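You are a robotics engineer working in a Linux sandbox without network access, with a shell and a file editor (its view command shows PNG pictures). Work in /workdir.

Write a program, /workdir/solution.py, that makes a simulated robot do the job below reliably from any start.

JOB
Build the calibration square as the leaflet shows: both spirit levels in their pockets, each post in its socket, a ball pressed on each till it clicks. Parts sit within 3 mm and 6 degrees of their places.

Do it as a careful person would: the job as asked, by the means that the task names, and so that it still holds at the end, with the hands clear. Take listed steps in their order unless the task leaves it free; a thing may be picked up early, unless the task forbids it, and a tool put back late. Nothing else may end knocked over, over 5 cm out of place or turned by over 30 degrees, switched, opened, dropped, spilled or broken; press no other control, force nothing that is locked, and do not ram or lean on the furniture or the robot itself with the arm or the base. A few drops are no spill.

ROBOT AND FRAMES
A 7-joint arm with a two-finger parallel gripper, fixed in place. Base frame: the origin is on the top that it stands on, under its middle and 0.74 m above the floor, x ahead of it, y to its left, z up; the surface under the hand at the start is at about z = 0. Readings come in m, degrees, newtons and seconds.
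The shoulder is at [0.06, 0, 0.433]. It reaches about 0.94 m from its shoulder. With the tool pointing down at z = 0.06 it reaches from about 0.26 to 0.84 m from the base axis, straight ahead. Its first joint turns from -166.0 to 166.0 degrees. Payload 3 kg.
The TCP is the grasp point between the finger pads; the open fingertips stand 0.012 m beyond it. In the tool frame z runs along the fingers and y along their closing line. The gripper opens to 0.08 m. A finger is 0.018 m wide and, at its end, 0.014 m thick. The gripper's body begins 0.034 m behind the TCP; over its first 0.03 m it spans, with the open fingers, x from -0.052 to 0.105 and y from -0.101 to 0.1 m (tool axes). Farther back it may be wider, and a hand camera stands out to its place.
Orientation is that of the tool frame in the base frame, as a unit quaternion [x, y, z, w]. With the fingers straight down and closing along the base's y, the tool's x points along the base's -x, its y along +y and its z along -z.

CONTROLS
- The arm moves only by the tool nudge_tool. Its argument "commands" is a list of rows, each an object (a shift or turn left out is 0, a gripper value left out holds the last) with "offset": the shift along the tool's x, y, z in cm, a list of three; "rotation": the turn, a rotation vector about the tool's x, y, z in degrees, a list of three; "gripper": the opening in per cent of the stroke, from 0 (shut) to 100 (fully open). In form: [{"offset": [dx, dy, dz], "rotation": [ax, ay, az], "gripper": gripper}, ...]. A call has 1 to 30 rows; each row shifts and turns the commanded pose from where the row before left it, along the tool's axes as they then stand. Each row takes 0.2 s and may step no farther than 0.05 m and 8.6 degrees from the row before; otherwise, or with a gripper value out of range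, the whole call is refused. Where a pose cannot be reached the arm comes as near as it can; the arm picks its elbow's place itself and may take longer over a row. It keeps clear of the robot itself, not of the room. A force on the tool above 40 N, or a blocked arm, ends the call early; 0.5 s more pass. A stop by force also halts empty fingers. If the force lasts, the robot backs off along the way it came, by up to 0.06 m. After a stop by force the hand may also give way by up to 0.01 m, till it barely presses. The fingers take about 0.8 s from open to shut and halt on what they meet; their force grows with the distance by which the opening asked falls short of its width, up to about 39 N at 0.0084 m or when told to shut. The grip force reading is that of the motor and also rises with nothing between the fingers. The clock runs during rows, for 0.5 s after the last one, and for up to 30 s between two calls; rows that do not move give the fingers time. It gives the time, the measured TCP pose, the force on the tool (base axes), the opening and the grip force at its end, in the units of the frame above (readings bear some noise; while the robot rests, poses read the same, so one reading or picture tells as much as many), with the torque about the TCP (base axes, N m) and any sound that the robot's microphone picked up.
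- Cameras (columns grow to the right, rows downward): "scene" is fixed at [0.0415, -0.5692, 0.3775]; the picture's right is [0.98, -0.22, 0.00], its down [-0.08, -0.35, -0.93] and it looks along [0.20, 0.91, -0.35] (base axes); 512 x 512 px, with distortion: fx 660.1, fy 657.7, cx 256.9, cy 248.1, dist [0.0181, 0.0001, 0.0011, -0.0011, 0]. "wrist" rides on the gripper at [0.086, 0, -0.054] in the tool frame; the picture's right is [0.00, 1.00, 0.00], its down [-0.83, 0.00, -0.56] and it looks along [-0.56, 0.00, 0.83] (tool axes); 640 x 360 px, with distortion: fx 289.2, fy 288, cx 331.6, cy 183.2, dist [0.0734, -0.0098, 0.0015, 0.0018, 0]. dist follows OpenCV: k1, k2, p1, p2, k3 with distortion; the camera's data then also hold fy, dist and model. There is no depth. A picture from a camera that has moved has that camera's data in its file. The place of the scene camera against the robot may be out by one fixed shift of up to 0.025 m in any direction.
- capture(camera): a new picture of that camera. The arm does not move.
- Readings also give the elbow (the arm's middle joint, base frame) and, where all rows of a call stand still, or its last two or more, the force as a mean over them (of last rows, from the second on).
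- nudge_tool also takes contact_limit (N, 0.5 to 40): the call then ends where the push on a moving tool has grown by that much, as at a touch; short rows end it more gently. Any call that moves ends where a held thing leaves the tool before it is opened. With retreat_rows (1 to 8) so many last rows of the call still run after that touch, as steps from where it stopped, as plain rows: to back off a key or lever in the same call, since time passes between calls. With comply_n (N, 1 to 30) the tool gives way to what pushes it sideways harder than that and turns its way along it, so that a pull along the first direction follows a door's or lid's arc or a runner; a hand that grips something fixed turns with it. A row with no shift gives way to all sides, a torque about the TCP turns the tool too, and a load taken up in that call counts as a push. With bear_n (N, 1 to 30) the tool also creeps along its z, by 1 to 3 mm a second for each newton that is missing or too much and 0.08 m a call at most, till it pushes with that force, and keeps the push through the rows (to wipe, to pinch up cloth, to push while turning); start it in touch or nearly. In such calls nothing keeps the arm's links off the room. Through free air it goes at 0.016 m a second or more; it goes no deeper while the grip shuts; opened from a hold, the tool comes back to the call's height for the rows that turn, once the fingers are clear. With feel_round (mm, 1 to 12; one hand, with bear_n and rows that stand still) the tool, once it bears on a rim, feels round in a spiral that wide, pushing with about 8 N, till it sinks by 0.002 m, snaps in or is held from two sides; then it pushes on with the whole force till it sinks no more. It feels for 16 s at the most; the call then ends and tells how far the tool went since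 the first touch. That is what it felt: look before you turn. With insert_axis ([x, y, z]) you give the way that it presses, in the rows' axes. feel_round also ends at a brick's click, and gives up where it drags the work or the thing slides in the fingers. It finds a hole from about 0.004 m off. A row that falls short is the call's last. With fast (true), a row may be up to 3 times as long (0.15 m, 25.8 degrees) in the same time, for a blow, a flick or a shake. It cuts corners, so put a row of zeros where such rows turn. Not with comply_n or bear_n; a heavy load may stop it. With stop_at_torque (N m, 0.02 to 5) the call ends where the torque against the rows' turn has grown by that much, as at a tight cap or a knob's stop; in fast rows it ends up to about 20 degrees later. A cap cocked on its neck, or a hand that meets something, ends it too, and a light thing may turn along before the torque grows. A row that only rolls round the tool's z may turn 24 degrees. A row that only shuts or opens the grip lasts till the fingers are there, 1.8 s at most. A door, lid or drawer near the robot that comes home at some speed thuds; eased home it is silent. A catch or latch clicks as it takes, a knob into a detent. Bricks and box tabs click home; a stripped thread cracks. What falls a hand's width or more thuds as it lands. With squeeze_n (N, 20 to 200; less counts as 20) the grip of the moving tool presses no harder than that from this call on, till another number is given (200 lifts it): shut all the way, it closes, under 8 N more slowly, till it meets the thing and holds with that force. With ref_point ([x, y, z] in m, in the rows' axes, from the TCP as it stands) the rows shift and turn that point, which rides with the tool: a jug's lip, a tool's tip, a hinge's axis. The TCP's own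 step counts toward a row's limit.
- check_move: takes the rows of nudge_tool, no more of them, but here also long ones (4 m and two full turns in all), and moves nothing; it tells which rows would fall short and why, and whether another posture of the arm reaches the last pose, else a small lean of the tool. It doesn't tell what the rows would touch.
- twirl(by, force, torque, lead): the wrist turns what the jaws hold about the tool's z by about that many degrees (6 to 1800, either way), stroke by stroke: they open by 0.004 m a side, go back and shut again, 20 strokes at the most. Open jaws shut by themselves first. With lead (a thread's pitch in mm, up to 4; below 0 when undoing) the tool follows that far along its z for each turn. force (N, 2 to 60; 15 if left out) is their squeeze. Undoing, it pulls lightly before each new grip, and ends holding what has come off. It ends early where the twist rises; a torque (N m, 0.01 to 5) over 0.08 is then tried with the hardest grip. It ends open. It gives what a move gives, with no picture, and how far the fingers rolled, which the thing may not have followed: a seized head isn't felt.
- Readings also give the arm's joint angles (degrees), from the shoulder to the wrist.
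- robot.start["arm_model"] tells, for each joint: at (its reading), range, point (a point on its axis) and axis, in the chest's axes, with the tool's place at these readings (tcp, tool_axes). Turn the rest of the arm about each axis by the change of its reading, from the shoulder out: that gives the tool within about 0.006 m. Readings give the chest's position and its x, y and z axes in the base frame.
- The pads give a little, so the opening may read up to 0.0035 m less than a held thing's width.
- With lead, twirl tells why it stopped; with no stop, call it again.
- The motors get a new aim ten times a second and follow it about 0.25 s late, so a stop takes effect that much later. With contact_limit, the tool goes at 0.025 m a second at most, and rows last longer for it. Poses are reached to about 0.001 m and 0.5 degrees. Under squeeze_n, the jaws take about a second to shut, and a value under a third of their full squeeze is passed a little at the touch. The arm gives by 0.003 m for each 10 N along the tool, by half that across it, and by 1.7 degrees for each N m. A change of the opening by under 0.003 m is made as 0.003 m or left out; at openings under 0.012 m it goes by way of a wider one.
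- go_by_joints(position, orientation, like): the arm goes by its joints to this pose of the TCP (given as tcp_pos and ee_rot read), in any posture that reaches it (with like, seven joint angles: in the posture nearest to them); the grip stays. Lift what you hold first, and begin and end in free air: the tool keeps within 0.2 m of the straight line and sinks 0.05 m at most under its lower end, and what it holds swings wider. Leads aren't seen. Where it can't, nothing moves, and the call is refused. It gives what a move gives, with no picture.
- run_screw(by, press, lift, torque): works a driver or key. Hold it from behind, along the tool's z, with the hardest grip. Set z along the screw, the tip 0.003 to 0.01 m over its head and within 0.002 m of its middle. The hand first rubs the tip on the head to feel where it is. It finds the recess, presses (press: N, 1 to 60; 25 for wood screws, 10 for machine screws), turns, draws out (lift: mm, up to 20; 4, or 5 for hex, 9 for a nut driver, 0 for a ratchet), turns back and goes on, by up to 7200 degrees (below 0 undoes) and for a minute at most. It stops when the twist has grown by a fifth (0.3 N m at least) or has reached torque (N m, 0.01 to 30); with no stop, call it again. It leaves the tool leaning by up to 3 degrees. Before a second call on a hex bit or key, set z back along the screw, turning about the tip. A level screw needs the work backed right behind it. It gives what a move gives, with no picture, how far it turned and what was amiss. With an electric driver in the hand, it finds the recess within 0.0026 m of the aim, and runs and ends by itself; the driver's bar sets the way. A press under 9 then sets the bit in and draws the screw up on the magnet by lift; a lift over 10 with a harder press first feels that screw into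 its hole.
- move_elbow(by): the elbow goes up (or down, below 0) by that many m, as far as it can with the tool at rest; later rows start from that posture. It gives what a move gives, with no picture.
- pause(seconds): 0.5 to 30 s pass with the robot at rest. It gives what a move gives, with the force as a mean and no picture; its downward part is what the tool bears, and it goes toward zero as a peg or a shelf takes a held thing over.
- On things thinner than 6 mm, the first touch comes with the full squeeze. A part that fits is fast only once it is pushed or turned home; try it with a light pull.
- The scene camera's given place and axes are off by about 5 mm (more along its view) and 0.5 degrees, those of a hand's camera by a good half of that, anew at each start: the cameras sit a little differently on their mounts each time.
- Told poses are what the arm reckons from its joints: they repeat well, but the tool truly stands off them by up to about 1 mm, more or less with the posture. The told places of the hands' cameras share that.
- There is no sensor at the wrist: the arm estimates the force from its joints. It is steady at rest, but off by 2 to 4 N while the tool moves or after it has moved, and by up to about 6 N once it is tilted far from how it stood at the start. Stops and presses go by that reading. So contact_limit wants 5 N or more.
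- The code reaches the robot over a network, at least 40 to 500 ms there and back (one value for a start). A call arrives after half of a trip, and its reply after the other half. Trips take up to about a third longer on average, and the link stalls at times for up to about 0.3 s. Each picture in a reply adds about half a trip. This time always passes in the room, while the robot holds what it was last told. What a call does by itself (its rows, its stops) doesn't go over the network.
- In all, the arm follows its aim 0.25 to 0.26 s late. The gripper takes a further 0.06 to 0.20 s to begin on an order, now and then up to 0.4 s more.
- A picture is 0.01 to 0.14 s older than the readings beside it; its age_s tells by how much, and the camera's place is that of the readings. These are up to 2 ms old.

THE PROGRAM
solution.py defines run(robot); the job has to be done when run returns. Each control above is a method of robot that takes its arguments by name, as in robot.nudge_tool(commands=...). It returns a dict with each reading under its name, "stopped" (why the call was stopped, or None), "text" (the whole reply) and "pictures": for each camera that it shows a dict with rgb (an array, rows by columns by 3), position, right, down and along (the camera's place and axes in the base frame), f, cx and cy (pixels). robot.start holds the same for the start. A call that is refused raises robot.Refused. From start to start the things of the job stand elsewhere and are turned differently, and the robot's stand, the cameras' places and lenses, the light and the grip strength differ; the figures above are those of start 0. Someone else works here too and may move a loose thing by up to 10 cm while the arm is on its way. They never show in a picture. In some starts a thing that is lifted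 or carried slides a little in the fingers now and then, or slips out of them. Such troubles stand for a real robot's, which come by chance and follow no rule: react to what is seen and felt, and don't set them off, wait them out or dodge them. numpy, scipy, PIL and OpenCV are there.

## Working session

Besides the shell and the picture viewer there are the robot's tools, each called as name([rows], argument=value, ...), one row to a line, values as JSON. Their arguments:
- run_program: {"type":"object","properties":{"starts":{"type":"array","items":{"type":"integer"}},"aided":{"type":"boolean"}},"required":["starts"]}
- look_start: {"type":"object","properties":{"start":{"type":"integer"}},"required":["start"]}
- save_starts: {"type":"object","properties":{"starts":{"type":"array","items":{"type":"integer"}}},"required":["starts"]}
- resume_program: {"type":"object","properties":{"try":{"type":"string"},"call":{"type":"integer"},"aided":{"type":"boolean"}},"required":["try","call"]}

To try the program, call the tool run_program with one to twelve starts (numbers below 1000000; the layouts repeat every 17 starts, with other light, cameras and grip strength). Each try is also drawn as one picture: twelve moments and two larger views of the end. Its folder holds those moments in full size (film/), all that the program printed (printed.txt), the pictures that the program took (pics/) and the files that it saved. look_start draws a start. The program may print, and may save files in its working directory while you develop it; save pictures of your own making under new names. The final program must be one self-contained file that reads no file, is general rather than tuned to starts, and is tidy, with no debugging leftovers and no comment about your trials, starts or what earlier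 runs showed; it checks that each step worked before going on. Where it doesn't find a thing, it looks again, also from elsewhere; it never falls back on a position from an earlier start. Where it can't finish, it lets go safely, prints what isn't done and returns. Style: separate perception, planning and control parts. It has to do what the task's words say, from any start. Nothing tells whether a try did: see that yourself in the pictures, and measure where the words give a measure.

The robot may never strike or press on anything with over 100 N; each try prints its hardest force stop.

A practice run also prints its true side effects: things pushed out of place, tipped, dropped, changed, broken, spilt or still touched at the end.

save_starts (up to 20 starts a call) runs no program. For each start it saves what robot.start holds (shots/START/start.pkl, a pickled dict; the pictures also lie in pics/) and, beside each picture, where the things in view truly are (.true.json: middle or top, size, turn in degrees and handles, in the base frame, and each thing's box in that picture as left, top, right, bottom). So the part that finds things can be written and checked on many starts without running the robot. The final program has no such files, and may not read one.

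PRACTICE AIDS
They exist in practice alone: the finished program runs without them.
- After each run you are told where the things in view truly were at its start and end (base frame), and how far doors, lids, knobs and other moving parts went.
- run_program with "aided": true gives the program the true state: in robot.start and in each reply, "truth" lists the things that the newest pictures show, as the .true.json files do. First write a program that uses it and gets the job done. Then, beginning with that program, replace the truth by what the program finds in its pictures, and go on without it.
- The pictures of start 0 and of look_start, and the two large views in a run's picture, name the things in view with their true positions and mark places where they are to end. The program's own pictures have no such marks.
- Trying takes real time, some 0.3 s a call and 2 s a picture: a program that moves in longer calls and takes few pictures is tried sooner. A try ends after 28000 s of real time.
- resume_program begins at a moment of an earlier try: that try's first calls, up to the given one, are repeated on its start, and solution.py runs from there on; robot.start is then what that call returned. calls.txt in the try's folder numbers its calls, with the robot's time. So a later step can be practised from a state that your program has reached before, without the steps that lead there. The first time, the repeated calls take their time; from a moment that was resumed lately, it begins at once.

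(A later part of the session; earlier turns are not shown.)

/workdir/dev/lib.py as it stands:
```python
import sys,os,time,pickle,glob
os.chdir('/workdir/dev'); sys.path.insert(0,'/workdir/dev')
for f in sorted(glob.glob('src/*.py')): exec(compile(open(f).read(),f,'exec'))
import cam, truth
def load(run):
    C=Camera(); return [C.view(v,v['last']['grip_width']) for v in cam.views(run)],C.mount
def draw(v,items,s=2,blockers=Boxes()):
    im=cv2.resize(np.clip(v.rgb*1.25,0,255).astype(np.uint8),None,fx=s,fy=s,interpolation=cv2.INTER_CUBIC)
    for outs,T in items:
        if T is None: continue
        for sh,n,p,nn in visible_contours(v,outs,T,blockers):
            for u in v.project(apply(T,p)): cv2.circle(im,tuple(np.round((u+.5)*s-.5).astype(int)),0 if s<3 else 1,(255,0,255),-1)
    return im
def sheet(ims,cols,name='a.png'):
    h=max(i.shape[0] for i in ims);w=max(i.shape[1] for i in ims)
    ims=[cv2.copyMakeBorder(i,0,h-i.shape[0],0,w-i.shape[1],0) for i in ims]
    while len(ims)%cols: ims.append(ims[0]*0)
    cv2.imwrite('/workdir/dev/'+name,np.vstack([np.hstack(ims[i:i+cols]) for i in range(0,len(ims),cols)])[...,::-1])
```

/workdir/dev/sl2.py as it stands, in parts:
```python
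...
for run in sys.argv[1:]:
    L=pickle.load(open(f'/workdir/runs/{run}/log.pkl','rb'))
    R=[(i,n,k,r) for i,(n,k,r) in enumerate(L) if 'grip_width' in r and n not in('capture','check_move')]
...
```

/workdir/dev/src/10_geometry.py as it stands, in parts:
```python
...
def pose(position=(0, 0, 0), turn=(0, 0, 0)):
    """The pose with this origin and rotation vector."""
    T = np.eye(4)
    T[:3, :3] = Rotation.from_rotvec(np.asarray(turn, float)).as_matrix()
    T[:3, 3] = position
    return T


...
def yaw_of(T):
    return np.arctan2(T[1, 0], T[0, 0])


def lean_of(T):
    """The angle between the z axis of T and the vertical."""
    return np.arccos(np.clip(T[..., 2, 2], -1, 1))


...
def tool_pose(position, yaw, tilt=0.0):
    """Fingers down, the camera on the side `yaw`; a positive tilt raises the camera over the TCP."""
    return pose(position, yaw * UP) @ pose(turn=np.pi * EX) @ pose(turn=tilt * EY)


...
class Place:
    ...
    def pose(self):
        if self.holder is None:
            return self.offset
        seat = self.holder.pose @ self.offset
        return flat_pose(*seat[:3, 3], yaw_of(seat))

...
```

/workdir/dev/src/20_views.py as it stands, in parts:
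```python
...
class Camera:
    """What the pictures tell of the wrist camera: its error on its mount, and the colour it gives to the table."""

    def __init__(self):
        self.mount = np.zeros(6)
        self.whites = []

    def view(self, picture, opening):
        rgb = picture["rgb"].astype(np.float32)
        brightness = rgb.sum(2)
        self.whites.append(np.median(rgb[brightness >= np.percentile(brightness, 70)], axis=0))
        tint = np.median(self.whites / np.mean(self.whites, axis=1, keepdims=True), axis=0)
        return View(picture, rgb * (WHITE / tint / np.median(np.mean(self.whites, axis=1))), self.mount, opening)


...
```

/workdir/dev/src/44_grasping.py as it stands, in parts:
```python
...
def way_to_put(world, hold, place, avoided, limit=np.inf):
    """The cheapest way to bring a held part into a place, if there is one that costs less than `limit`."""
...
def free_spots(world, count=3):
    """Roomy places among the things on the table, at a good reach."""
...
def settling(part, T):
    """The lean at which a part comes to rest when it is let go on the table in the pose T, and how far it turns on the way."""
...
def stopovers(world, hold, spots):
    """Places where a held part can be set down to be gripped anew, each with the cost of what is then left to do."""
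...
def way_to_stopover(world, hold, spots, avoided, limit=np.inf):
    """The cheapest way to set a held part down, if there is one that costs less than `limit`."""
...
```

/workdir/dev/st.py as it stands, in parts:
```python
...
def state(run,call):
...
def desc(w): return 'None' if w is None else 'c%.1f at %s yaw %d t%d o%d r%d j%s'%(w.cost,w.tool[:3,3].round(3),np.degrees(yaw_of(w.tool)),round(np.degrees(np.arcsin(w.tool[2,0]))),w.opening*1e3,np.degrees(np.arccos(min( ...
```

run_program(starts=[46,47,48,49,50,51,52,53], aided=true)

```text
start 46: the program ran to its end; ended at 550 s after 384 calls; force stops 0; side effects: none; picture: runs/022_start46/film.png
truly, at the start (base frame, m): calibration frame middle [0.388, 0.15, 0.016], turned -20.0 degrees; spirit level middle [0.391, 0.354, 0.008], turned 22.0 degrees; spirit level middle [0.452, 0.309, 0.008], turned -11.0 degrees; red post middle [0.196, 0.382, 0.032], turned 3.0 degrees; yellow post middle [0.096, 0.376, 0.052], turned 3.0 degrees; green post middle [0.246, 0.385, 0.042], turned 3.0 degrees; blue post middle [0.146, 0.379, 0.062], turned 3.0 degrees; marker ball middle [0.728, 0.39, 0.01], turned -168.0 degrees; marker ball middle [0.635, 0.128, 0.01], turned 148.0 degrees; marker ball middle [0.519, 0.335, 0.01], turned 94.0 degrees; marker ball middle [0.661, 0.362, 0.01], turned 77.0 degrees
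truly, at the end (base frame, m): calibration frame middle [0.388, 0.15, 0.016], turned -20.0 degrees; spirit level middle [0.285, 0.188, 0.026], turned -110.0 degrees; spirit level middle [0.41, 0.07, 0.026], turned 161.0 degrees; red post middle [0.262, 0.124, 0.044], turned 76.0 degrees; yellow post middle [0.351, 0.092, 0.064], turned -143.0 degrees; green post middle [0.469, 0.05, 0.054], turned -91.0 degrees; blue post middle [0.307, 0.251, 0.074], turned -57.0 degrees; marker ball middle [0.307, 0.251, 0.132], turned 53.0 degrees; marker ball middle [0.262, 0.124, 0.072], turned 157.0 degrees; marker ball middle [0.351, 0.092, 0.112], turned 44.0 degrees; marker ball middle [0.469, 0.05, 0.092], turned -63.0 degrees
At the blue post: the blue post slipped out of the fingers.
real 631 s cpu 62 s calls 385

start 47: the program ran to its end; ended at 527 s after 393 calls; force stops 0; side effects: none; picture: runs/022_start47/film.png
truly, at the start (base frame, m): calibration frame middle [0.104, 0.514, 0.016], turned 25.0 degrees; spirit level middle [0.375, 0.501, 0.008], turned 127.0 degrees; spirit level middle [0.352, 0.163, 0.008], turned -52.0 degrees; red post middle [0.223, 0.739, 0.032], turned -50.0 degrees; yellow post middle [0.16, 0.816, 0.052], turned -50.0 degrees; green post middle [0.255, 0.701, 0.042], turned -50.0 degrees; blue post middle [0.191, 0.778, 0.062], turned -50.0 degrees; marker ball middle [0.346, 0.196, 0.01], turned 114.0 degrees; marker ball middle [0.203, 0.244, 0.01], turned -40.0 degrees; marker ball middle [0.211, 0.102, 0.01], turned -180.0 degrees; marker ball middle [0.398, 0.173, 0.01], turned 152.0 degrees; leaflet middle [0.558, 0.507, 0.133], turned -91.0 degrees; ball board middle [0.3, 0.24, 0.009],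 turned -90.0 degrees
truly, at the end (base frame, m): calibration frame middle [0.104, 0.514, 0.016], turned 25.0 degrees; spirit level middle [0.176, 0.473, 0.026], turned -154.0 degrees; spirit level middle [0.004, 0.468, 0.026], turned -65.0 degrees; red post middle [0.033, 0.406, 0.044], turned 123.0 degrees; yellow post middle [0.119, 0.447, 0.064], turned 126.0 degrees; green post middle [0.232, 0.5, 0.054], turned -160.0 degrees; blue post middle [-0.025, 0.528, 0.074], turned 156.0 degrees; marker ball middle [0.232, 0.5, 0.092], turned 153.0 degrees; marker ball middle [0.119, 0.447, 0.112], turned -76.0 degrees; marker ball middle [-0.025, 0.528, 0.132], turned 102.0 degrees; marker ball middle [0.033, 0.406, 0.072], turned 58.0 degrees; leaflet middle [0.558, 0.507, 0.133], turned -91.0 degrees; post board middle [0.207, 0.759, 0.01], turned -51.0 degrees; ball board middle [0.3, 0.24, 0.009], turned -90.0 degrees
real 603 s cpu 60 s calls 394

start 48: the program ran to its end; ended at 576 s after 440 calls; force stops 0; side effects: none; picture: runs/022_start48/film.png
truly, at the start (base frame, m): calibration frame middle [0.396, 0.281, 0.016], turned 8.0 degrees; spirit level middle [0.737, 0.454, 0.008], turned 139.0 degrees; spirit level middle [0.588, 0.452, 0.008], turned -136.0 degrees; red post middle [0.136, 0.327, 0.032], turned -11.0 degrees; yellow post middle [0.038, 0.346, 0.052], turned -11.0 degrees; green post middle [0.186, 0.318, 0.042], turned -11.0 degrees; blue post middle [0.087, 0.337, 0.062], turned -11.0 degrees; marker ball middle [0.683, 0.345, 0.01], turned 74.0 degrees; marker ball middle [0.617, 0.443, 0.01], turned 159.0 degrees; marker ball middle [0.738, 0.224, 0.01], turned 117.0 degrees; marker ball middle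 [0.679, 0.134, 0.01], turned -115.0 degrees; leaflet middle [0.305, 0.525, 0.133], turned -3.0 degrees; post board middle [0.112, 0.332, 0.01], turned -11.0 degrees
truly, at the end (base frame, m): calibration frame middle [0.396, 0.281, 0.016], turned 8.0 degrees; spirit level middle [0.287, 0.267, 0.026], turned -82.0 degrees; spirit level middle [0.453, 0.22, 0.026], turned -172.0 degrees; red post middle [0.296, 0.199, 0.044], turned 12.0 degrees; yellow post middle [0.39, 0.212, 0.064], turned -155.0 degrees; green post middle [0.514, 0.228, 0.054], turned 130.0 degrees; blue post middle [0.278, 0.333, 0.074], turned 27.0 degrees; marker ball middle [0.39, 0.212, 0.112], turned -25.0 degrees; marker ball middle [0.278, 0.333, 0.132], turned -45.0 degrees; marker ball middle [0.514, 0.228, 0.092], turned 4.0 degrees; marker ball middle [0.296, 0.199, 0.072], turned -121.0 degrees; post board middle [0.112, 0.331, 0.01], turned -11.0 degrees; leaflet middle [0.305, 0.525, 0.133], turned -3.0 degrees; ball board middle [0.66, 0.3, 0.009], turned 0.0 degrees
At the level in the short arm: the frame is no longer where it was.
At the green post: the frame is not where it seemed to be.
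At the ball on the green post: the ball is no longer where it was.
At the ball on the yellow post: the ball does not seem to sit right.
real 669 s cpu 73 s calls 441

start 49: the program ran to its end; ended at 620 s after 410 calls; force stops 0; side effects: none; picture: runs/022_start49/film.png
truly, at the start (base frame, m): calibration frame middle [0.199, -0.317, 0.016], turned -74.0 degrees; spirit level middle [0.105, -0.763, 0.008], turned -136.0 degrees; spirit level middle [0.063, -0.583, 0.008], turned 38.0 degrees; red post middle [0.302, -0.072, 0.032], turned -59.0 degrees; yellow post middle [0.251, 0.014, 0.052], turned -59.0 degrees; green post middle [0.328, -0.114, 0.042], turned -59.0 degrees; blue post middle [0.276, -0.029, 0.062], turned -59.0 degrees; marker ball middle [0.227, -0.521, 0.01], turned -130.0 degrees; marker ball middle [0.276, -0.778, 0.01], turned 34.0 degrees; marker ball middle [0.36, -0.484, 0.01], turned -83.0 degrees; marker ball middle [0.216, -0.647, 0.01], turned 83.0 degrees; leaflet middle [0.52, -0.285, 0.133], turned -100.0 degrees; post board middle [0.289, -0.05, 0.01], turned -59.0 degrees; ball board middle [0.3, -0.61, 0.009], turned -90.0 degrees
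truly, at the end (base frame, m): calibration frame middle [0.199, -0.317, 0.016], turned -74.0 degrees; spirit level middle [0.169, -0.211, 0.026], turned 16.0 degrees; spirit level middle [0.147, -0.381, 0.026], turned -74.0 degrees; red post middle [0.104, -0.23, 0.044], turned -115.0 degrees; yellow post middle [0.13, -0.321, 0.064], turned 162.0 degrees; green post middle [0.164, -0.441, 0.054], turned 62.0 degrees; blue post middle [0.234, -0.193, 0.074], turned -101.0 degrees; marker ball middle [0.104, -0.23, 0.072], turned -112.0 degrees; marker ball middle [0.234, -0.193, 0.132], turned -146.0 degrees; marker ball middle [0.13, -0.321, 0.112], turned -39.0 degrees; marker ball middle [0.164, -0.441, 0.092], turned 160.0 degrees; leaflet middle [0.52, -0.285, 0.133], turned -100.0 degrees; ball board middle [0.3, -0.61, 0.009], turned -90.0 degrees
At the green post: the frame is not where it seemed to be.
real 676 s cpu 72 s calls 411

start 50: the program ran to its end; ended at 721 s after 515 calls; force stops 0; side effects: none; picture: runs/022_start50/film.png
truly, at the start (base frame, m): calibration frame middle [0.439, 0.048, 0.016], turned -111.0 degrees; spirit level middle [0.638, -0.003, 0.008], turned 26.0 degrees; spirit level middle [0.826, 0.009, 0.008], turned -49.0 degrees; red post middle [0.269, 0.315, 0.032], turned -2.0 degrees; yellow post middle [0.169, 0.318, 0.052], turned -2.0 degrees; green post middle [0.319, 0.313, 0.042], turned -2.0 degrees; blue post middle [0.219, 0.317, 0.062], turned -2.0 degrees; marker ball middle [0.749, 0.213, 0.022], turned -14.0 degrees; marker ball middle [0.835, 0.316, 0.01], turned 72.0 degrees; marker ball middle [0.427, 0.327, 0.01], turned -177.0 degrees; marker ball middle [0.651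, 0.333, 0.01], turned 67.0 degrees; leaflet middle [0.445, 0.492, 0.133], turned 7.0 degrees; post board middle [0.244, 0.316, 0.01], turned -2.0 degrees; ball board middle [0.705, 0.209, 0.009], turned -7.0 degrees
truly, at the end (base frame, m): calibration frame middle [0.439, 0.048, 0.016], turned -111.0 degrees; spirit level middle [0.479, 0.151, 0.026], turned 159.0 degrees; spirit level middle [0.359, 0.027, 0.026], turned -110.0 degrees; red post middle [0.415, 0.175, 0.044], turned 80.0 degrees; yellow post middle [0.382, 0.087, 0.064], turned -7.0 degrees; green post middle [0.337, -0.03, 0.054], turned -54.0 degrees; blue post middle [0.541, 0.127, 0.074], turned -53.0 degrees; marker ball middle [0.382, 0.087, 0.112], turned 130.0 degrees; marker ball middle [0.541, 0.127, 0.132], turned -144.0 degrees; marker ball middle [0.337, -0.03, 0.092], turned -138.0 degrees; marker ball middle [0.415, 0.175, 0.072], turned 61.0 degrees; post board middle [0.243, 0.316, 0.01], turned -2.0 degrees; leaflet middle [0.445, 0.492, 0.133], turned 7.0 degrees; ball board middle [0.705, 0.209, 0.009], turned -7.0 degrees
At the level in the short arm: the spirit level did not go in.
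At the level in the short arm: the spirit level did not go in.
At the level in the short arm: the spirit level is turned otherwise than it seemed.
At the level in the short arm: the spirit level is no longer where it was.
real 792 s cpu 114 s calls 516

start 51: the program ran to its end; ended at 660 s after 392 calls; force stops 0; side effects: none; picture: runs/022_start51/film.png
truly, at the start (base frame, m): calibration frame middle [0.214, 0.32, 0.016], turned -150.0 degrees; spirit level middle [0.158, 0.089, 0.008], turned 156.0 degrees; spirit level middle [0.228, 0.13, 0.008], turned 123.0 degrees; red post middle [0.283, 0.583, 0.032], turned -110.0 degrees; yellow post middle [0.317, 0.677, 0.052], turned -110.0 degrees; green post middle [0.266, 0.536, 0.042], turned -110.0 degrees; blue post middle [0.3, 0.63, 0.062], turned -110.0 degrees; marker ball middle [0.344, -0.079, 0.01], turned 83.0 degrees; marker ball middle [0.374, 0.046, 0.01], turned 158.0 degrees; leaflet middle [0.536, 0.384, 0.133], turned -87.0 degrees; post board middle [0.291, 0.606, 0.01], turned -110.0 degrees
truly, at the end (base frame, m): calibration frame middle [0.214, 0.32, 0.016], turned -150.0 degrees; spirit level middle [0.31, 0.374, 0.026], turned -59.0 degrees; spirit level middle [0.139, 0.355, 0.026], turned -150.0 degrees; red post middle [0.276, 0.434, 0.044], turned 98.0 degrees; yellow post middle [0.193, 0.386, 0.064], turned -112.0 degrees; green post middle [0.085, 0.324, 0.054], turned -111.0 degrees; blue post middle [0.343, 0.317, 0.074], turned -154.0 degrees; marker ball middle [0.085, 0.324, 0.092], turned -143.0 degrees; marker ball middle [0.193, 0.386, 0.112], turned -37.0 degrees; marker ball middle [0.343, 0.317, 0.132], turned -159.0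 degrees; marker ball middle [0.276, 0.434, 0.072], turned 16.0 degrees; post board middle [0.291, 0.606, 0.01], turned -110.0 degrees
At the level in the short arm: the arm cannot go down here.
At the level in the short arm: the arm cannot go down here.
At the level in the short arm: the arm cannot go down here.
At the ball on the blue post: the ball is no longer where it was.
real 680 s cpu 68 s calls 393

start 52: the program ran to its end; ended at 660 s after 358 calls; force stops 0; side effects: none; picture: runs/022_start52/film.png
truly, at the start (base frame, m): calibration frame middle [0.414, 0.106, 0.016], turned -104.0 degrees; spirit level middle [0.377, 0.28, 0.008], turned -3.0 degrees; spirit level middle [0.617, 0.376, 0.008], turned -102.0 degrees; red post middle [0.314, 0.332, 0.032], turned 2.0 degrees; yellow post middle [0.214, 0.329, 0.052], turned 2.0 degrees; green post middle [0.364, 0.334, 0.042], turned 2.0 degrees; blue post middle [0.264, 0.331, 0.062], turned 2.0 degrees; marker ball middle [0.766, 0.309, 0.022], turned -54.0 degrees; marker ball middle [0.799, 0.18, 0.01], turned 27.0 degrees; marker ball middle [0.542, 0.325, 0.01], turned 81.0 degrees; marker ball middle [0.618, 0.134, 0.01], turned -172.0 degrees; post board middle [0.289, 0.332, 0.01], turned 2.0 degrees; leaflet middle [0.413, 0.532, 0.133], turned 3.0 degrees
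truly, at the end (base frame, m): calibration frame middle [0.414, 0.106, 0.016], turned -104.0 degrees; spirit level middle [0.44, 0.213, 0.026], turned -14.0 degrees; spirit level middle [0.337, 0.076, 0.026], turned -104.0 degrees; red post middle [0.374, 0.229, 0.044], turned 79.0 degrees; yellow post middle [0.352, 0.137, 0.064], turned -160.0 degrees; green post middle [0.322, 0.015, 0.054], turned -8.0 degrees; blue post middle [0.505, 0.197, 0.074], turned -87.0 degrees; marker ball middle [0.505, 0.197, 0.132], turned 96.0 degrees; marker ball middle [0.374, 0.229, 0.072], turned -92.0 degrees; marker ball middle [0.352, 0.137, 0.112], turned 40.0 degrees; marker ball middle [0.322, 0.015, 0.092], turned 158.0 degrees; post board middle [0.289, 0.332, 0.01], turned 2.0 degrees
At the ball on the blue post: no part for it is in reach.
real 690 s cpu 62 s calls 359

start 53: the program ran to its end; ended at 603 s after 441 calls; force stops 0; side effects: none; picture: runs/022_start53/film.png
truly, at the start (base frame, m): calibration frame middle [0.357, 0.214, 0.016], turned -83.0 degrees; spirit level middle [0.519, 0.185, 0.008], turned 40.0 degrees; spirit level middle [0.672, 0.163, 0.008], turned 91.0 degrees; red post middle [0.136, 0.415, 0.032], turned -35.0 degrees; yellow post middle [0.054, 0.472, 0.052], turned -35.0 degrees; green post middle [0.177, 0.387, 0.042], turned -35.0 degrees; blue post middle [0.095, 0.444, 0.062], turned -35.0 degrees; marker ball middle [0.756, 0.175, 0.01], turned -37.0 degrees; marker ball middle [0.628, 0.118, 0.01], turned 165.0 degrees; marker ball middle [0.54, 0.117, 0.01], turned -43.0 degrees; marker ball middle [0.553, 0.379, 0.01], turned 141.0 degrees; ball board middle [0.66, 0.3, 0.009],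 turned 0.0 degrees
truly, at the end (base frame, m): calibration frame middle [0.357, 0.214, 0.016], turned -83.0 degrees; spirit level middle [0.344, 0.323, 0.026], turned -173.0 degrees; spirit level middle [0.295, 0.158, 0.026], turned 96.0 degrees; red post middle [0.277, 0.315, 0.044], turned -58.0 degrees; yellow post middle [0.288, 0.221, 0.064], turned -89.0 degrees; green post middle [0.303, 0.096, 0.054], turned -57.0 degrees; blue post middle [0.411, 0.332, 0.074], turned -132.0 degrees; marker ball middle [0.277, 0.315, 0.072], turned -135.0 degrees; marker ball middle [0.303, 0.096, 0.092], turned 157.0 degrees; marker ball middle [0.288, 0.221, 0.112], turned -51.0 degrees; marker ball middle [0.411, 0.332, 0.132], turned -121.0 degrees; leaflet middle [0.501, 0.524, 0.133], turned -4.0 degrees; post board middle [0.115, 0.429, 0.01], turned -35.0 degrees; ball board middle [0.66, 0.3, 0.009], turned 0.0 degrees
real 634 s cpu 73 s calls 442
```

```bash
cd /workdir/runs; for r in 48 49; do echo == $r; grep -n -B4 -A1 SETBACK 022_start$r/trace.txt | grep -v sits_at | cut -d- -f2- | cut -c1-150 | head -32; done
```

```text
== 48
  78 track frame n2 sup 0.37 seen 0.55 d [0.2 0.1 0.3] turn [ 0.  0. -0.] 
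  80 fit_hold sup 0.97 seen 0.74 d [-0.1 -0.  -0.5] turn [ 0.6 -4.5  0.4] 
  80 is_gone frame 
  80 forget frame 
31:  80 put SETBACK the frame is no longer where it was
  85 fit_hold sup 1.00 seen 0.73 d [ 0.1  0.  -0.1] turn [-0.2 -0.3  0.2] 
-
 201 take done width 11.9 
 210 fit_hold sup 1.00 seen 0.39 d [-0.  -0.2  0.1] turn [ 0.2 -0.   0. ] 
 211 track frame n1 sup 0.00 seen 0.00 d [0. 0. 0.] turn [0. 0. 0.] 
 211 forget frame 
95: 211 put SETBACK the frame is not where it seemed to be
 216 fit_hold sup 1.00 seen 0.44 d [-0.  -0.1  0. ] turn [ 0.1  0.  -0. ] 
-
 276 plan_pick ball c0.0 at [0.739 0.226 0.014] yaw -60 tilt 0 open 27 rise 0 -> None 
 281 track ball n1 sup 0.81 seen 1.00 d [-1. -2.  0.] turn [0. 0. 0.] 
 283 is_gone ball 
 283 forget ball 
127: 283 take SETBACK the ball is no longer where it was
 294 update_world 4 views missing [] (5s)
-
 357 track yellow post n2 sup 0.84 seen 1.00 d [-1.4  0.1  0.3] turn [0.1 1.3 0. ] 
 359 fit_hold sup 0.91 seen 0.68 d [-0.  0.  0.] turn [-0.1 -0.4  0. ] 
 359 track yellow post n3 sup 0.82 seen 0.98 d [-0.5 -0.   0.6] turn [0.1 0.7 0. ] 
 381 _insert off [-0.4  0.1 -0.1] F [-0.9  0.1 14.3] 
156: 384 put SETBACK the ball does not seem to sit right
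 392 update_world 4 views missing [] 
== 49
 197 take done width 11.9 
 206 fit_hold sup 1.00 seen 0.36 d [ 0.  -0.1 -0. ] turn [ 0.1  0.1 -0. ] 
 207 track frame n1 sup 0.00 seen 0.00 d [0. 0. 0.] turn [0. 0. 0.] 
 207 forget frame 
84: 207 put SETBACK the frame is not where it seemed to be
 212 fit_hold sup 1.00 seen 0.36 d [ 0. -0.  0.] turn [ 0.  0. -0.] 
```

```bash
cd /workdir/runs; echo == 50; awk '$1>=50 && $1<=170' 022_start50/trace.txt | cut -c1-150 | head -70
```

```text
== 50
  54 fit_hold sup 1.00 seen 0.56 d [ 0.1  0.1 -0. ] turn [-0.5 -0.5 -0.1] 
  55 track frame n1 sup 0.90 seen 0.43 d [ 0.3 -0.3 -1.3] turn [ 0.   0.  -0.1] 
  57 fit_hold sup 1.00 seen 0.56 d [0.  0.  0.1] turn [ 0.5  0.2 -0. ] 
  57 track frame n2 sup 0.89 seen 0.42 d [ 0.   0.1 -0.1] turn [0. 0. 0.] 
  59 fit_hold sup 1.00 seen 0.56 d [ 0.  -0.1 -0. ] turn [ 0.5 -0.1  0.2] 
  59 track frame n3 sup 0.83 seen 0.42 d [0.2 0.  0. ] turn [ 0.  0. -0.] 
  62 feel_round stopped in row 5: it sank and bears again, or is held from two sides; the commanded pose i 
  62 _insert off [ 0.4 -0.7  0.3] F [-0.05 -0.58  3.09] 
  65 put done spirit level c1.3 at [0.358 0.029 0.039] yaw -111 tilt 8 open 22 rise 8 -> the level in the long arm 
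  65 plan_pick spirit level c2.1 at [ 0.637 -0.002  0.022] yaw -63 tilt 30 open 48 rise 30 -> None 
  70 track spirit level n1 sup 0.36 seen 1.00 d [ 0.1  0.3 -0.2] turn [ 0.1 -0.6  1.1] 
  72 track spirit level n2 sup 0.60 seen 1.00 d [-0.2 -0.4 -1.5] turn [-0.   1.1 -0.8] 
  74 track spirit level n3 sup 0.34 seen 1.00 d [-0.2  0.8  0.3] turn [-2.1  0.1  0.2] 
  77 fit_hold sup 0.99 seen 0.64 d [-0.1  0.1 -0.1] turn [-0.2 11.  -0.1] 
  77 take done width 39.3 
  85 fit_hold sup 0.97 seen 0.65 d [-0.2  0.   0. ] turn [-0.5  0.6 -0.4] 
  88 fit_hold sup 0.99 seen 0.64 d [-0.1 -0.4  0. ] turn [-0.5  0.4 -0.1] 
  90 fit_hold sup 0.97 seen 0.65 d [-0.   0.2  0.1] turn [ 0.4  0.4 -0.2] 
  91 _insert SETBACK the spirit level did not go in
  91 put SETBACK the spirit level did not go in
  96 fit_hold sup 0.94 seen 0.68 d [-0.  -0.2  0.1] turn [-0.   0.3 -0.1] 
  98 fit_hold sup 0.98 seen 0.64 d [-0.1  0.2  0. ] turn [-0.1  0.3  0. ] 
 100 fit_hold sup 0.94 seen 0.69 d [-0.1 -0.3  0.1] turn [ 0.   0.3 -0.2] 
 100 update_world 4 views missing [] (3s)
 112 fit_hold sup 0.97 seen 0.67 d [-0.1 -0.1 -0.1] turn [-0.6 -0.  -0.7] 
 115 fit_hold sup 0.97 seen 0.65 d [-0.   0.4 -0. ] turn [-0.3  0.1 -0.2] 
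 117 fit_hold sup 0.97 seen 0.65 d [0.  0.1 0. ] turn [ 0.  0. -0.] 
 118 _insert SETBACK the spirit level did not go in
 118 put SETBACK the spirit level did not go in
 123 fit_hold sup 0.97 seen 0.65 d [0.  0.2 0.1] turn [-0.1  0.2 -0.4] 
 125 fit_hold sup 0.96 seen 0.66 d [-0.1 -0.3 -0. ] turn [-0.1  0.1  0.2] 
 127 fit_hold sup 0.97 seen 0.67 d [-0.1 -0.1  0. ] turn [0.4 0.2 0.1] 
 127 update_world 4 views missing [] (3s)
 141 fit_hold sup 0.96 seen 0.67 d [-0.1  0.   0. ] turn [-0.   0.2  0.2] 
 144 fit_hold sup 0.96 seen 0.67 d [-0.   0.1  0. ] turn [0.  0.1 0.2] 
 146 fit_hold sup 0.97 seen 0.65 d [-0.   0.1  0. ] turn [0.2 0.  0. ] 
 147 _insert off [0.9 0.9 3.7] F [ 1.9 -0.8 -0.6] 
 149 put done spirit level c0.7 at [0.618 0.15  0.016] yaw -45 tilt -15 open 47 rise 15 -> a free spot on the table 
 157 forget spirit level 
 157 update_world 4 views missing [] (4s)
 157 plan_pick spirit level c2.8 at [0.61  0.159 0.022] yaw 134 tilt -25 open 48 rise 25 -> None (11s)
 162 track spirit level n1 sup 0.60 seen 1.00 d [-0.6  1.2 -0.5] turn [ 0.  -0.6  0. ] 
 164 track spirit level n2 sup 0.39 seen 1.00 d [ 0.8 -1.   1.8] turn [ 0.  -0.5  0. ] 
 164 take SETBACK the spirit level is turned otherwise than it seemed
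 165 plan_pick spirit level c3.3 at [0.616 0.154 0.023] yaw 135 tilt 47 open 48 rise 47 -> None (10s)
 170 is_gone spirit level 
 170 forget spirit level 
 170 take SETBACK the spirit level is no longer where it was
```

```bash
cd /workdir/dev; cat crops.py | head -30; cat > pics.py <<'E'
# pics.py run:call ... -> a.png
import pickle,sys,cv2,numpy as np
ims=[];C={}
for a in sys.argv[1:]:
    run,c=a.split(':'); c=int(c)
    L=C.get(run) or C.setdefault(run,pickle.load(open(f'/workdir/runs/{run}/log.pkl','rb')))
    while 'wrist' not in L[c][2].get('pictures',{}): c-=1
    im=cv2.imdecode(L[c][2]['pictures']['wrist']['rgb'],1)[...,::-1].copy()
    cv2.putText(im,f'{run[4:]}:{c}',(5,15),0,.5,(0,0,255),1); ims.append(im)
while len(ims)%2: ims.append(ims[0]*0)
cv2.imwrite('a.png',np.vstack([np.hstack(ims[i:i+2]) for i in range(0,len(ims),2)]))
E
python pics.py 022_start48:211 022_start48:80 022_start48:384 022_start50:74 022_start50:90 022_start50:164
```

```text
# crops.py run x y z radius first last : crops round a point from all captures in that range
from lib import *
run=sys.argv[1]; c=np.array(list(map(float,sys.argv[2:5]))); R=float(sys.argv[5]); a,b=map(int,sys.argv[6:8])
from ds import dataset
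ims=[]
for v in dataset(run):
    if a<=v.call<=b and v.in_picture(v.project(c),8):
        d=np.linalg.norm(v.eye-c); u=v.project(c); r=int(290*R/d)+1
        im=cv2.resize(cv2.getRectSubPix(np.clip(v.rgb*1.25,0,255).astype(np.uint8),(2*r,2*r),tuple(map(float,u))),(160,160),interpolation=cv2.INTER_CUBIC)
        e=unit(v.eye-c); cv2.putText(im,'%d d%.2f az%d el%d'%(v.call,d,np.degrees(np.arctan2(e[1],e[0])),np.degrees(np.arcsin(e[2]))),(1,10),0,.38,(255,255,0),1); ims.append(im)
sheet(ims[:32],8)
```

View /workdir/dev/a.png

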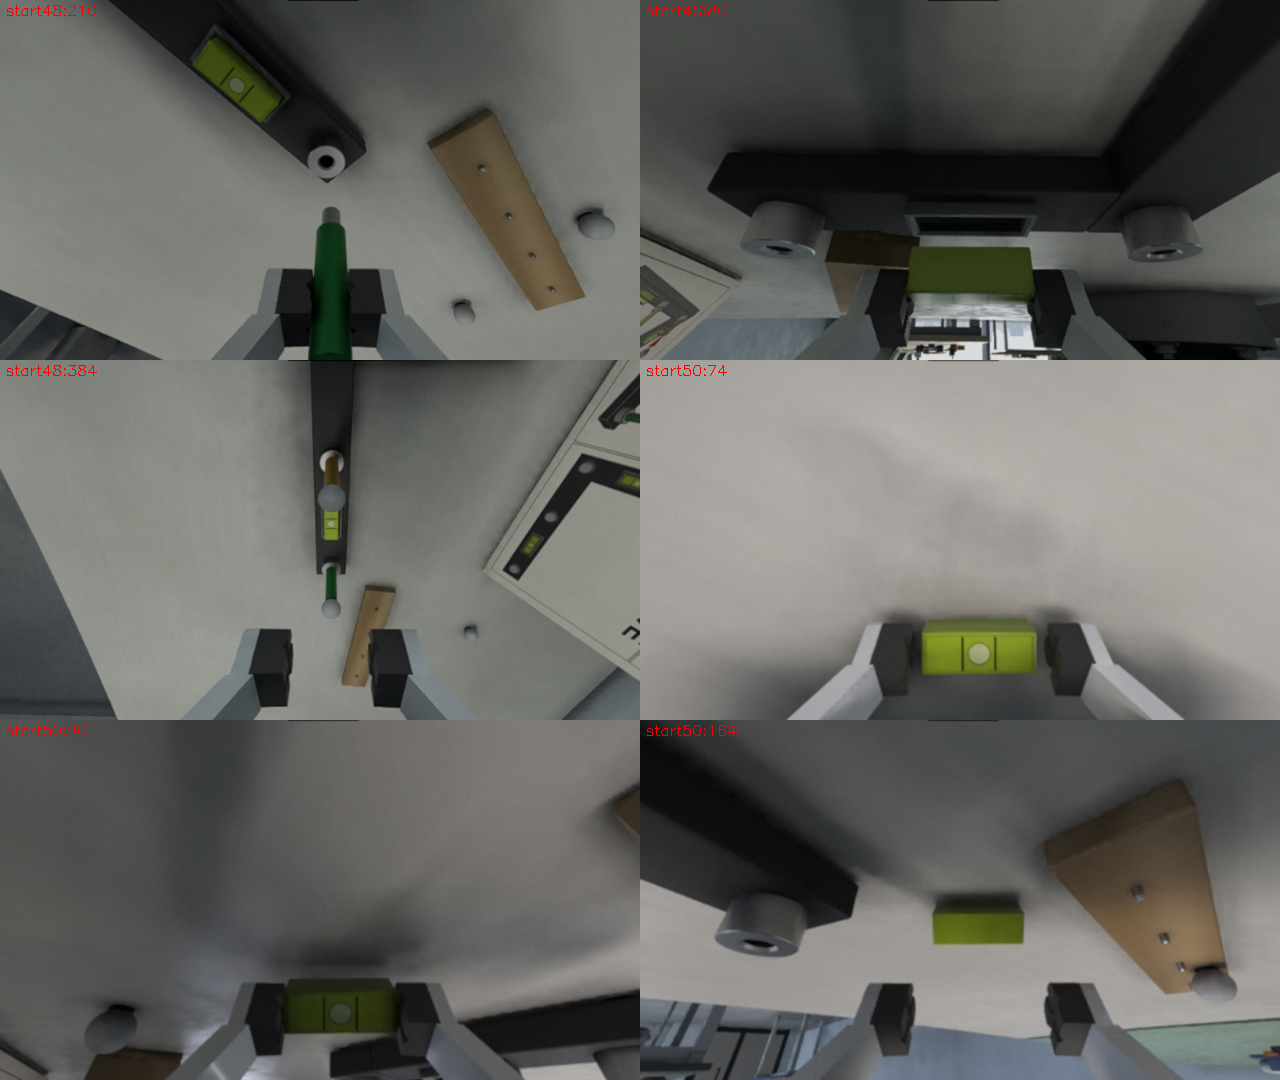

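```bash
cd /workdir/dev; cat calls.py | head -20; python - <<'E'
import pickle,numpy as np
L=pickle.load(open('/workdir/runs/022_start50/log.pkl','rb'))
for i in (73,75,89,91,116,118,145,147,148):
    n,k,r=L[i]; print(i,n,len(k.get('commands',[])),r.get('tcp_pos'),r.get('ft_force'),r.get('grip_width'),str(r.get('stopped'))[:110])
E
cat src/20_views.py | sed -n 120,234p
```

```text
# calls run a b: prints calls with readings
import pickle,sys,numpy as np
np.set_printoptions(precision=2,suppress=True,linewidth=170)
from scipy.spatial.transform import Rotation as R
run=sys.argv[1]; L=pickle.load(open(f'/workdir/runs/{run}/log.pkl','rb'))
for a,b in zip(sys.argv[2::2],sys.argv[3::2]):
  for i in range(int(a),int(b)+1):
    n,k,r=L[i]
    if 'refused' in r: print(i,n,'REFUSED',r['refused']); continue
    if n=='capture':
        p=r['pictures']['wrist']; Rc=np.c_[p['right'],p['down'],p['along']]
        Rt=Rc@(R.from_rotvec([0,np.radians(-34.2),0])*R.from_rotvec([0,0,np.pi/2])).as_matrix().T
        print(i,'capture tool',(np.array(p['position'])-Rt@[.086,0,-.054])*1e3); continue
    if 'tcp_pos' not in r: print(i,n,r['text'][:100]); continue
    s=''
    if n=='nudge_tool':
        Rt=R.from_quat(r['ee_rot']).as_matrix(); c=k['commands']
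        s='%d rows sum %s lim %s grip %s'%(len(c),Rt@np.sum([x.get('offset',[0,0,0]) for x in c],0)*10,k.get('contact_limit'),c[-1].get('gripper'))
    print(i,n,s,'tcp',np.array(r['tcp_pos'])*1e3,'F',r['ft_force'],'w',r['grip_width'],'t',r['clock'],r['stopped'] or '',[l for l in r['text'].splitlines() if l.startswith('heard')] or '')
  print()
73 nudge_tool 3 [0.6372, -0.0019, 0.0204] [0.2, 0.0, -0.8] 0.048 None
75 nudge_tool 1 [0.6371, -0.0019, 0.0206] [0.3, 0.0, -0.8] 0.0393 None
89 nudge_tool 2 [0.521, 0.2571, 0.0239] [1.2, -0.4, -0.9] 0.0393 None
91 nudge_tool 6 [0.5215, 0.2576, 0.0203] [0.6, -0.9, -0.5] 0.0393 stopped in row 6: the force on the tool changed by as much as was asked; the commanded pose now lies on the ro
116 nudge_tool 2 [0.6204, 0.1525, 0.0238] [0.5, -0.2, -0.6] 0.0393 None
118 nudge_tool 6 [0.6209, 0.1534, 0.0204] [0.2, -0.4, -0.4] 0.0393 stopped in row 6: the force on the tool changed by as much as was asked; the commanded pose now lies on the ro
145 nudge_tool 2 [0.6186, 0.151, 0.0242] [0.6, 1.0, 0.0] 0.0393 None
147 nudge_tool 6 [0.6194, 0.151, 0.02] [1.9, -0.8, -0.6] 0.0393 stopped in row 6: the force on the tool changed by as much as was asked; the commanded pose now lies on the ro
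148 nudge_tool 1 [0.6193, 0.1511, 0.0199] [1.6, -0.8, -0.7] 0.0473 None
        return self.shades["mask", colour]


def best_fit(fits):
    return max(fits, key=lambda fit: fit.support)


def sample(image, pixels):
    """The image's values at these pixels, of any shape (..., 2)."""
    flat = pixels.reshape(-1, 2).astype(np.float32)
    padded = np.vstack([flat, np.zeros((-len(flat) % 1024 or 1024 * (not len(flat)), 2), np.float32)])
    values = cv2.remap(image, padded.reshape(-1, 1024, 2), None, cv2.INTER_LINEAR, borderMode=cv2.BORDER_REPLICATE)
    return values.reshape((-1,) + image.shape[2:])[:len(flat)].reshape(pixels.shape[:-1] + image.shape[2:])


def contour(view, points, T, spacing=2.0):
    """Points on the silhouette of a convex body at T, in the body's axes, and their outward normals in the picture."""
    local = apply(inverse(view.camera) @ T, points)
    if local[:, 2].min() < 0.01:
        return np.zeros((0, 3)), np.zeros((0, 2))
    flat = local[:, :2] / local[:, 2:] * view.focal
    ring = cv2.convexHull(flat.astype(np.float32), returnPoints=False)[:, 0]
    ring = np.append(ring, ring[0])
    run = np.append(0, np.cumsum(np.linalg.norm(np.diff(flat[ring], axis=0), axis=1)))
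    count = int(np.clip(run[-1] / spacing, 12, 160))
    stops = (np.arange(count) + 0.5) * run[-1] / count
    here, before, after = (np.column_stack([np.interp(stops + step, run, points[ring, k], period=run[-1]) for k in range(3)])
                           for step in (0, -0.7, 0.7))
    along = unit(view.project(apply(T, after)) - view.project(apply(T, before)))
    return here, np.column_stack([along[:, 1], -along[:, 0]])


def edge_offsets(view, shade, pixels, normals, reach):
    """How far along its normal each pixel lies from the best edge within `reach`, and that edge's contrast."""
    steps = np.arange(-reach - 1, reach + 1.01, 0.5)
    across = pixels[:, None] + steps[:, None] * normals[:, None]
    aside = normals[:, None, ::-1] * (0.7, -0.7)
    image = view.rgb if shade == "any" else view.shade(shade)
    profile = (sample(image, across - aside) + sample(image, across) + sample(image, across + aside)) / 3
    fall = profile[:, :-3] - profile[:, 3:]
    fall = np.sqrt((fall ** 2).mean(2)) if shade == "any" else fall
    middles = steps[:-3] + 0.75
    peaks = (fall[:, 1:-1] >= fall[:, :-2]) & (fall[:, 1:-1] > fall[:, 2:])
    merit = np.where(peaks, fall[:, 1:-1], 0) / (1 + (middles[1:-1] / reach) ** 2)
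    rows, best = np.arange(len(pixels)), merit.argmax(1) + 1
    left, top, right = fall[rows, best - 1], fall[rows, best], fall[rows, best + 1]
    fraction = np.clip(0.5 * (left - right) / np.minimum(left - 2 * top + right, -1e-6), -0.5, 0.5)
    return middles[best] + 0.5 * fraction, np.where(peaks[rows, best - 1], top, 0)


def visible_contours(view, outlines, T, blockers):
    """For each outline of a body at T: its shade, how many contour points it has, and those that show, with normals."""
    covered = []
    for outline in outlines:
        points, normals = contour(view, outline.points, T)
        pixels = view.project(apply(T, points))
        own = np.ones(len(points), bool)
        for corners, outward in covered:
            own &= ((pixels[:, None] - corners) * outward).sum(2).max(1) > 1.0
        if len(points):
            covered.append((pixels, normals))
        shown = own & view.sees(apply(T, points), blockers)
        yield outline.shade, own.sum(), points[shown], normals[shown]


def fit_outlines(views, outlines, start, spread, blockers=Boxes(), reaches=(6, 4, 2.5, 2, 2), calibrate=False, axes=np.eye(3)):
    """Moves a body from the pose `start` till its outlines lie on the edges in the views.

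    `spread` tells how far it may well be from there: shifts along and turns about `axes`. With
    `calibrate` the camera's mount is fitted too. The support is the share of the visible outline
    that has an edge under it; `seen` is the share of the outline that is visible.
    """
    mount = views[0].mount
    scale = np.concatenate([spread, MOUNT_SPREAD if calibrate else np.zeros(6), [0.4]])
    state = np.concatenate([np.zeros(6), mount, [0.0]])
    free = np.flatnonzero(scale)

    def body(s):
        return displaced(start, np.concatenate([axes @ s[:3], axes @ s[3:6]]))

    def misses(s):
        T, error = body(s), pose(s[6:9], s[9:12])
        return np.concatenate([((view.project(apply(T, points), view.told @ error) - found) * normals).sum(1) + s[12]
                               for view, points, found, normals in edges])

    support = seen = 0.0
    for reach in reaches:
        T, edges, contrasts, total = body(state), [], [], 0
        for view in views:
            rows = []
            for shade, count, points, normals in visible_contours(view, outlines, T, blockers):
                total += count
                if len(points):
                    pixels = view.project(apply(T, points))
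                    offsets, contrast = edge_offsets(view, shade, pixels, normals, reach)
                    rows.append((points, pixels + offsets[:, None] * normals, normals))
                    contrasts.append(contrast)
            if rows:
                edges.append((view, *map(np.vstack, zip(*rows))))
        if sum(map(len, contrasts)) < 10:
            return Fit(start, 0.0, 0.0)
        contrast = np.concatenate(contrasts)
        trust = np.clip((contrast - EDGE_CONTRAST / 2) / (2 * EDGE_CONTRAST), 0, 1)
        for _ in range(3):
            miss = misses(state)
            slopes = np.column_stack([(misses(state + 1e-3 * scale[k] * np.eye(13)[k]) - miss) / 1e-3 for k in free])
            weight = trust / (1 + (miss / (reach / 4)) ** 2)
            normal = slopes.T @ (slopes * weight[:, None]) + np.eye(len(free))
            state[free] -= scale[free] * np.linalg.solve(normal, slopes.T @ (weight * miss) + state[free] / scale[free])
            mount[:] = state[6:12]
        support = float(np.mean((np.abs(misses(state)) < 1.0) & (contrast > EDGE_CONTRAST)))
        seen = len(contrast) / total
    return Fit(body(state), support, seen)
```

```bash
cd /workdir/dev; cat > d8.py <<'E'
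from st import *
W,d=state('022_start50',78); h=W.hold; print(h.offset, h.width)
for t in (30,20,8,0,-15):
    T=tool_pose((0,0,0),0,np.radians(t))@h.offset; print(t,np.degrees(lean_of(T)),np.degrees(settling(h.part,T)))
print([(round(c,1),round(np.degrees(lean_of(p.pose)))) for c,p in stopovers(W,h,free_spots(W))][::3])
print(desc(way_to_put(W,h,W.places[1],[])), desc(way_to_stopover(W,h,free_spots(W),[])))
W,d=state('022_start50',66); print([(p.pose[:3,3],np.degrees(lean_of(p.pose)),np.degrees(yaw_of(p.pose))) for p in W.levels])
E
OMP_NUM_THREADS=1 python d8.py; awk '$1>=170 && $1<=260' ../runs/022_start50/trace.txt | grep -v "fit_hold\|sits_at" | cut -c1-150 | head -30
```

```text
[[ 0.0008 -0.9713 -0.2378 -0.0034]
 [-1.     -0.0029  0.0087 -0.0004]
 [-0.0091  0.2378 -0.9713  0.0085]
 [ 0.      0.      0.      1.    ]] 0.04
30 43.75812376487954 [ 0.     43.7581]
20 33.75845593796396 [ 0.     33.7585]
8 21.759197958512676 [ 0.     21.7592]
0 13.760358405286748 [ 0.     13.7604]
-15 1.276086037904639 [0.     1.2761]
[(np.float64(0.2), 1), (np.float64(1.0), 6), (np.float64(1.1), 6), (np.float64(2.0), 11), (np.float64(2.4), 14), (np.float64(2.9), 16), (np.float64(3.8), 22)]
None c0.6 at [0.52  0.257 0.016] yaw 29 t-15 o47 r14 j[  29.   36.   -0.  112.   -0.   46. -181.]
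[(array([ 0.6379, -0.0043,  0.0124]), np.float64(30.66199273797953), np.float64(26.271161482732406)), (array([0.3581, 0.0277, 0.0242]), np.float64(0.0), np.float64(-111.0961982079734))]
 170 is_gone spirit level 
 170 forget spirit level 
 170 take SETBACK the spirit level is no longer where it was
 180 update_world 4 views missing [] (4s)
 180 plan_pick spirit level c2.5 at [0.702 0.127 0.02 ] yaw -42 tilt -30 open 48 rise 30 -> None (10s)
 186 track spirit level n1 sup 1.00 seen 1.00 d [-0.4 -0.1 -0.2] turn [0.  0.2 0. ] 
 188 track spirit level n2 sup 1.00 seen 1.00 d [ 1.  -0.8  1.1] turn [ 0.  -0.3 -0. ] 
 190 track spirit level n3 sup 0.98 seen 1.00 d [-0.3  0.3 -0.2] turn [ 0.  -0.1 -0. ] 
 193 take done width 39.0 
 211 _insert off [1.1 0.6 0.2] F [0.  0.2 0.2] 
 213 put done spirit level c4.6 at [0.46  0.065 0.017] yaw 120 tilt 47 open 47 rise 47 -> a free spot on the table 
 221 update_world 4 views missing [] (2s)
 221 plan_pick spirit level c0.1 at [0.456 0.074 0.016] yaw -148 tilt 0 open 23 rise 0 -> None 
 225 track spirit level n1 sup 1.00 seen 1.00 d [0.5 0.3 0.1] turn [ 0.   0.  -0.2] 
 227 track spirit level n2 sup 0.99 seen 1.00 d [-0.8 -0.1  1.7] turn [ 0.  0. -0.] 
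 229 track spirit level n3 sup 0.99 seen 1.00 d [ 0.1 -0.  -0.3] turn [0.  0.  0.1] 
 232 take done width 14.3 
 238 track frame n1 sup 0.76 seen 0.58 d [-0.7  0.4  0.6] turn [0.  0.  0.1] 
 240 track frame n2 sup 0.67 seen 0.54 d [0.1 0.4 0.5] turn [ 0.   0.  -0.1] 
 242 track frame n3 sup 0.69 seen 0.51 d [0.1 0.  0.1] turn [ 0.  0. -0.] 
 243 _insert off [ 0.9  0.3 -0.5] F [ 1.  -0.2 -1.4] 
 246 put done spirit level c1.2 at [0.478 0.15  0.038] yaw 159 tilt 0 open 22 rise 0 -> the level in the short arm 
 246 plan_pick red post c2.9 at [0.266 0.316 0.05 ] yaw 135 tilt 8 open 20 rise 8 -> None 
 250 track red post n1 sup 0.91 seen 1.00 d [ 1.8 -1.8  0. ] turn [0.  0.2 0. ] 
 252 track red post n2 sup 0.92 seen 1.00 d [-0.1 -0.1 -0.5] turn [0.1 0.4 0. ] 
 254 track red post n3 sup 0.93 seen 0.87 d [ 0.2 -0.1 -0.4] turn [0.2 0.2 0. ] 
 257 take done width 11.0 
```

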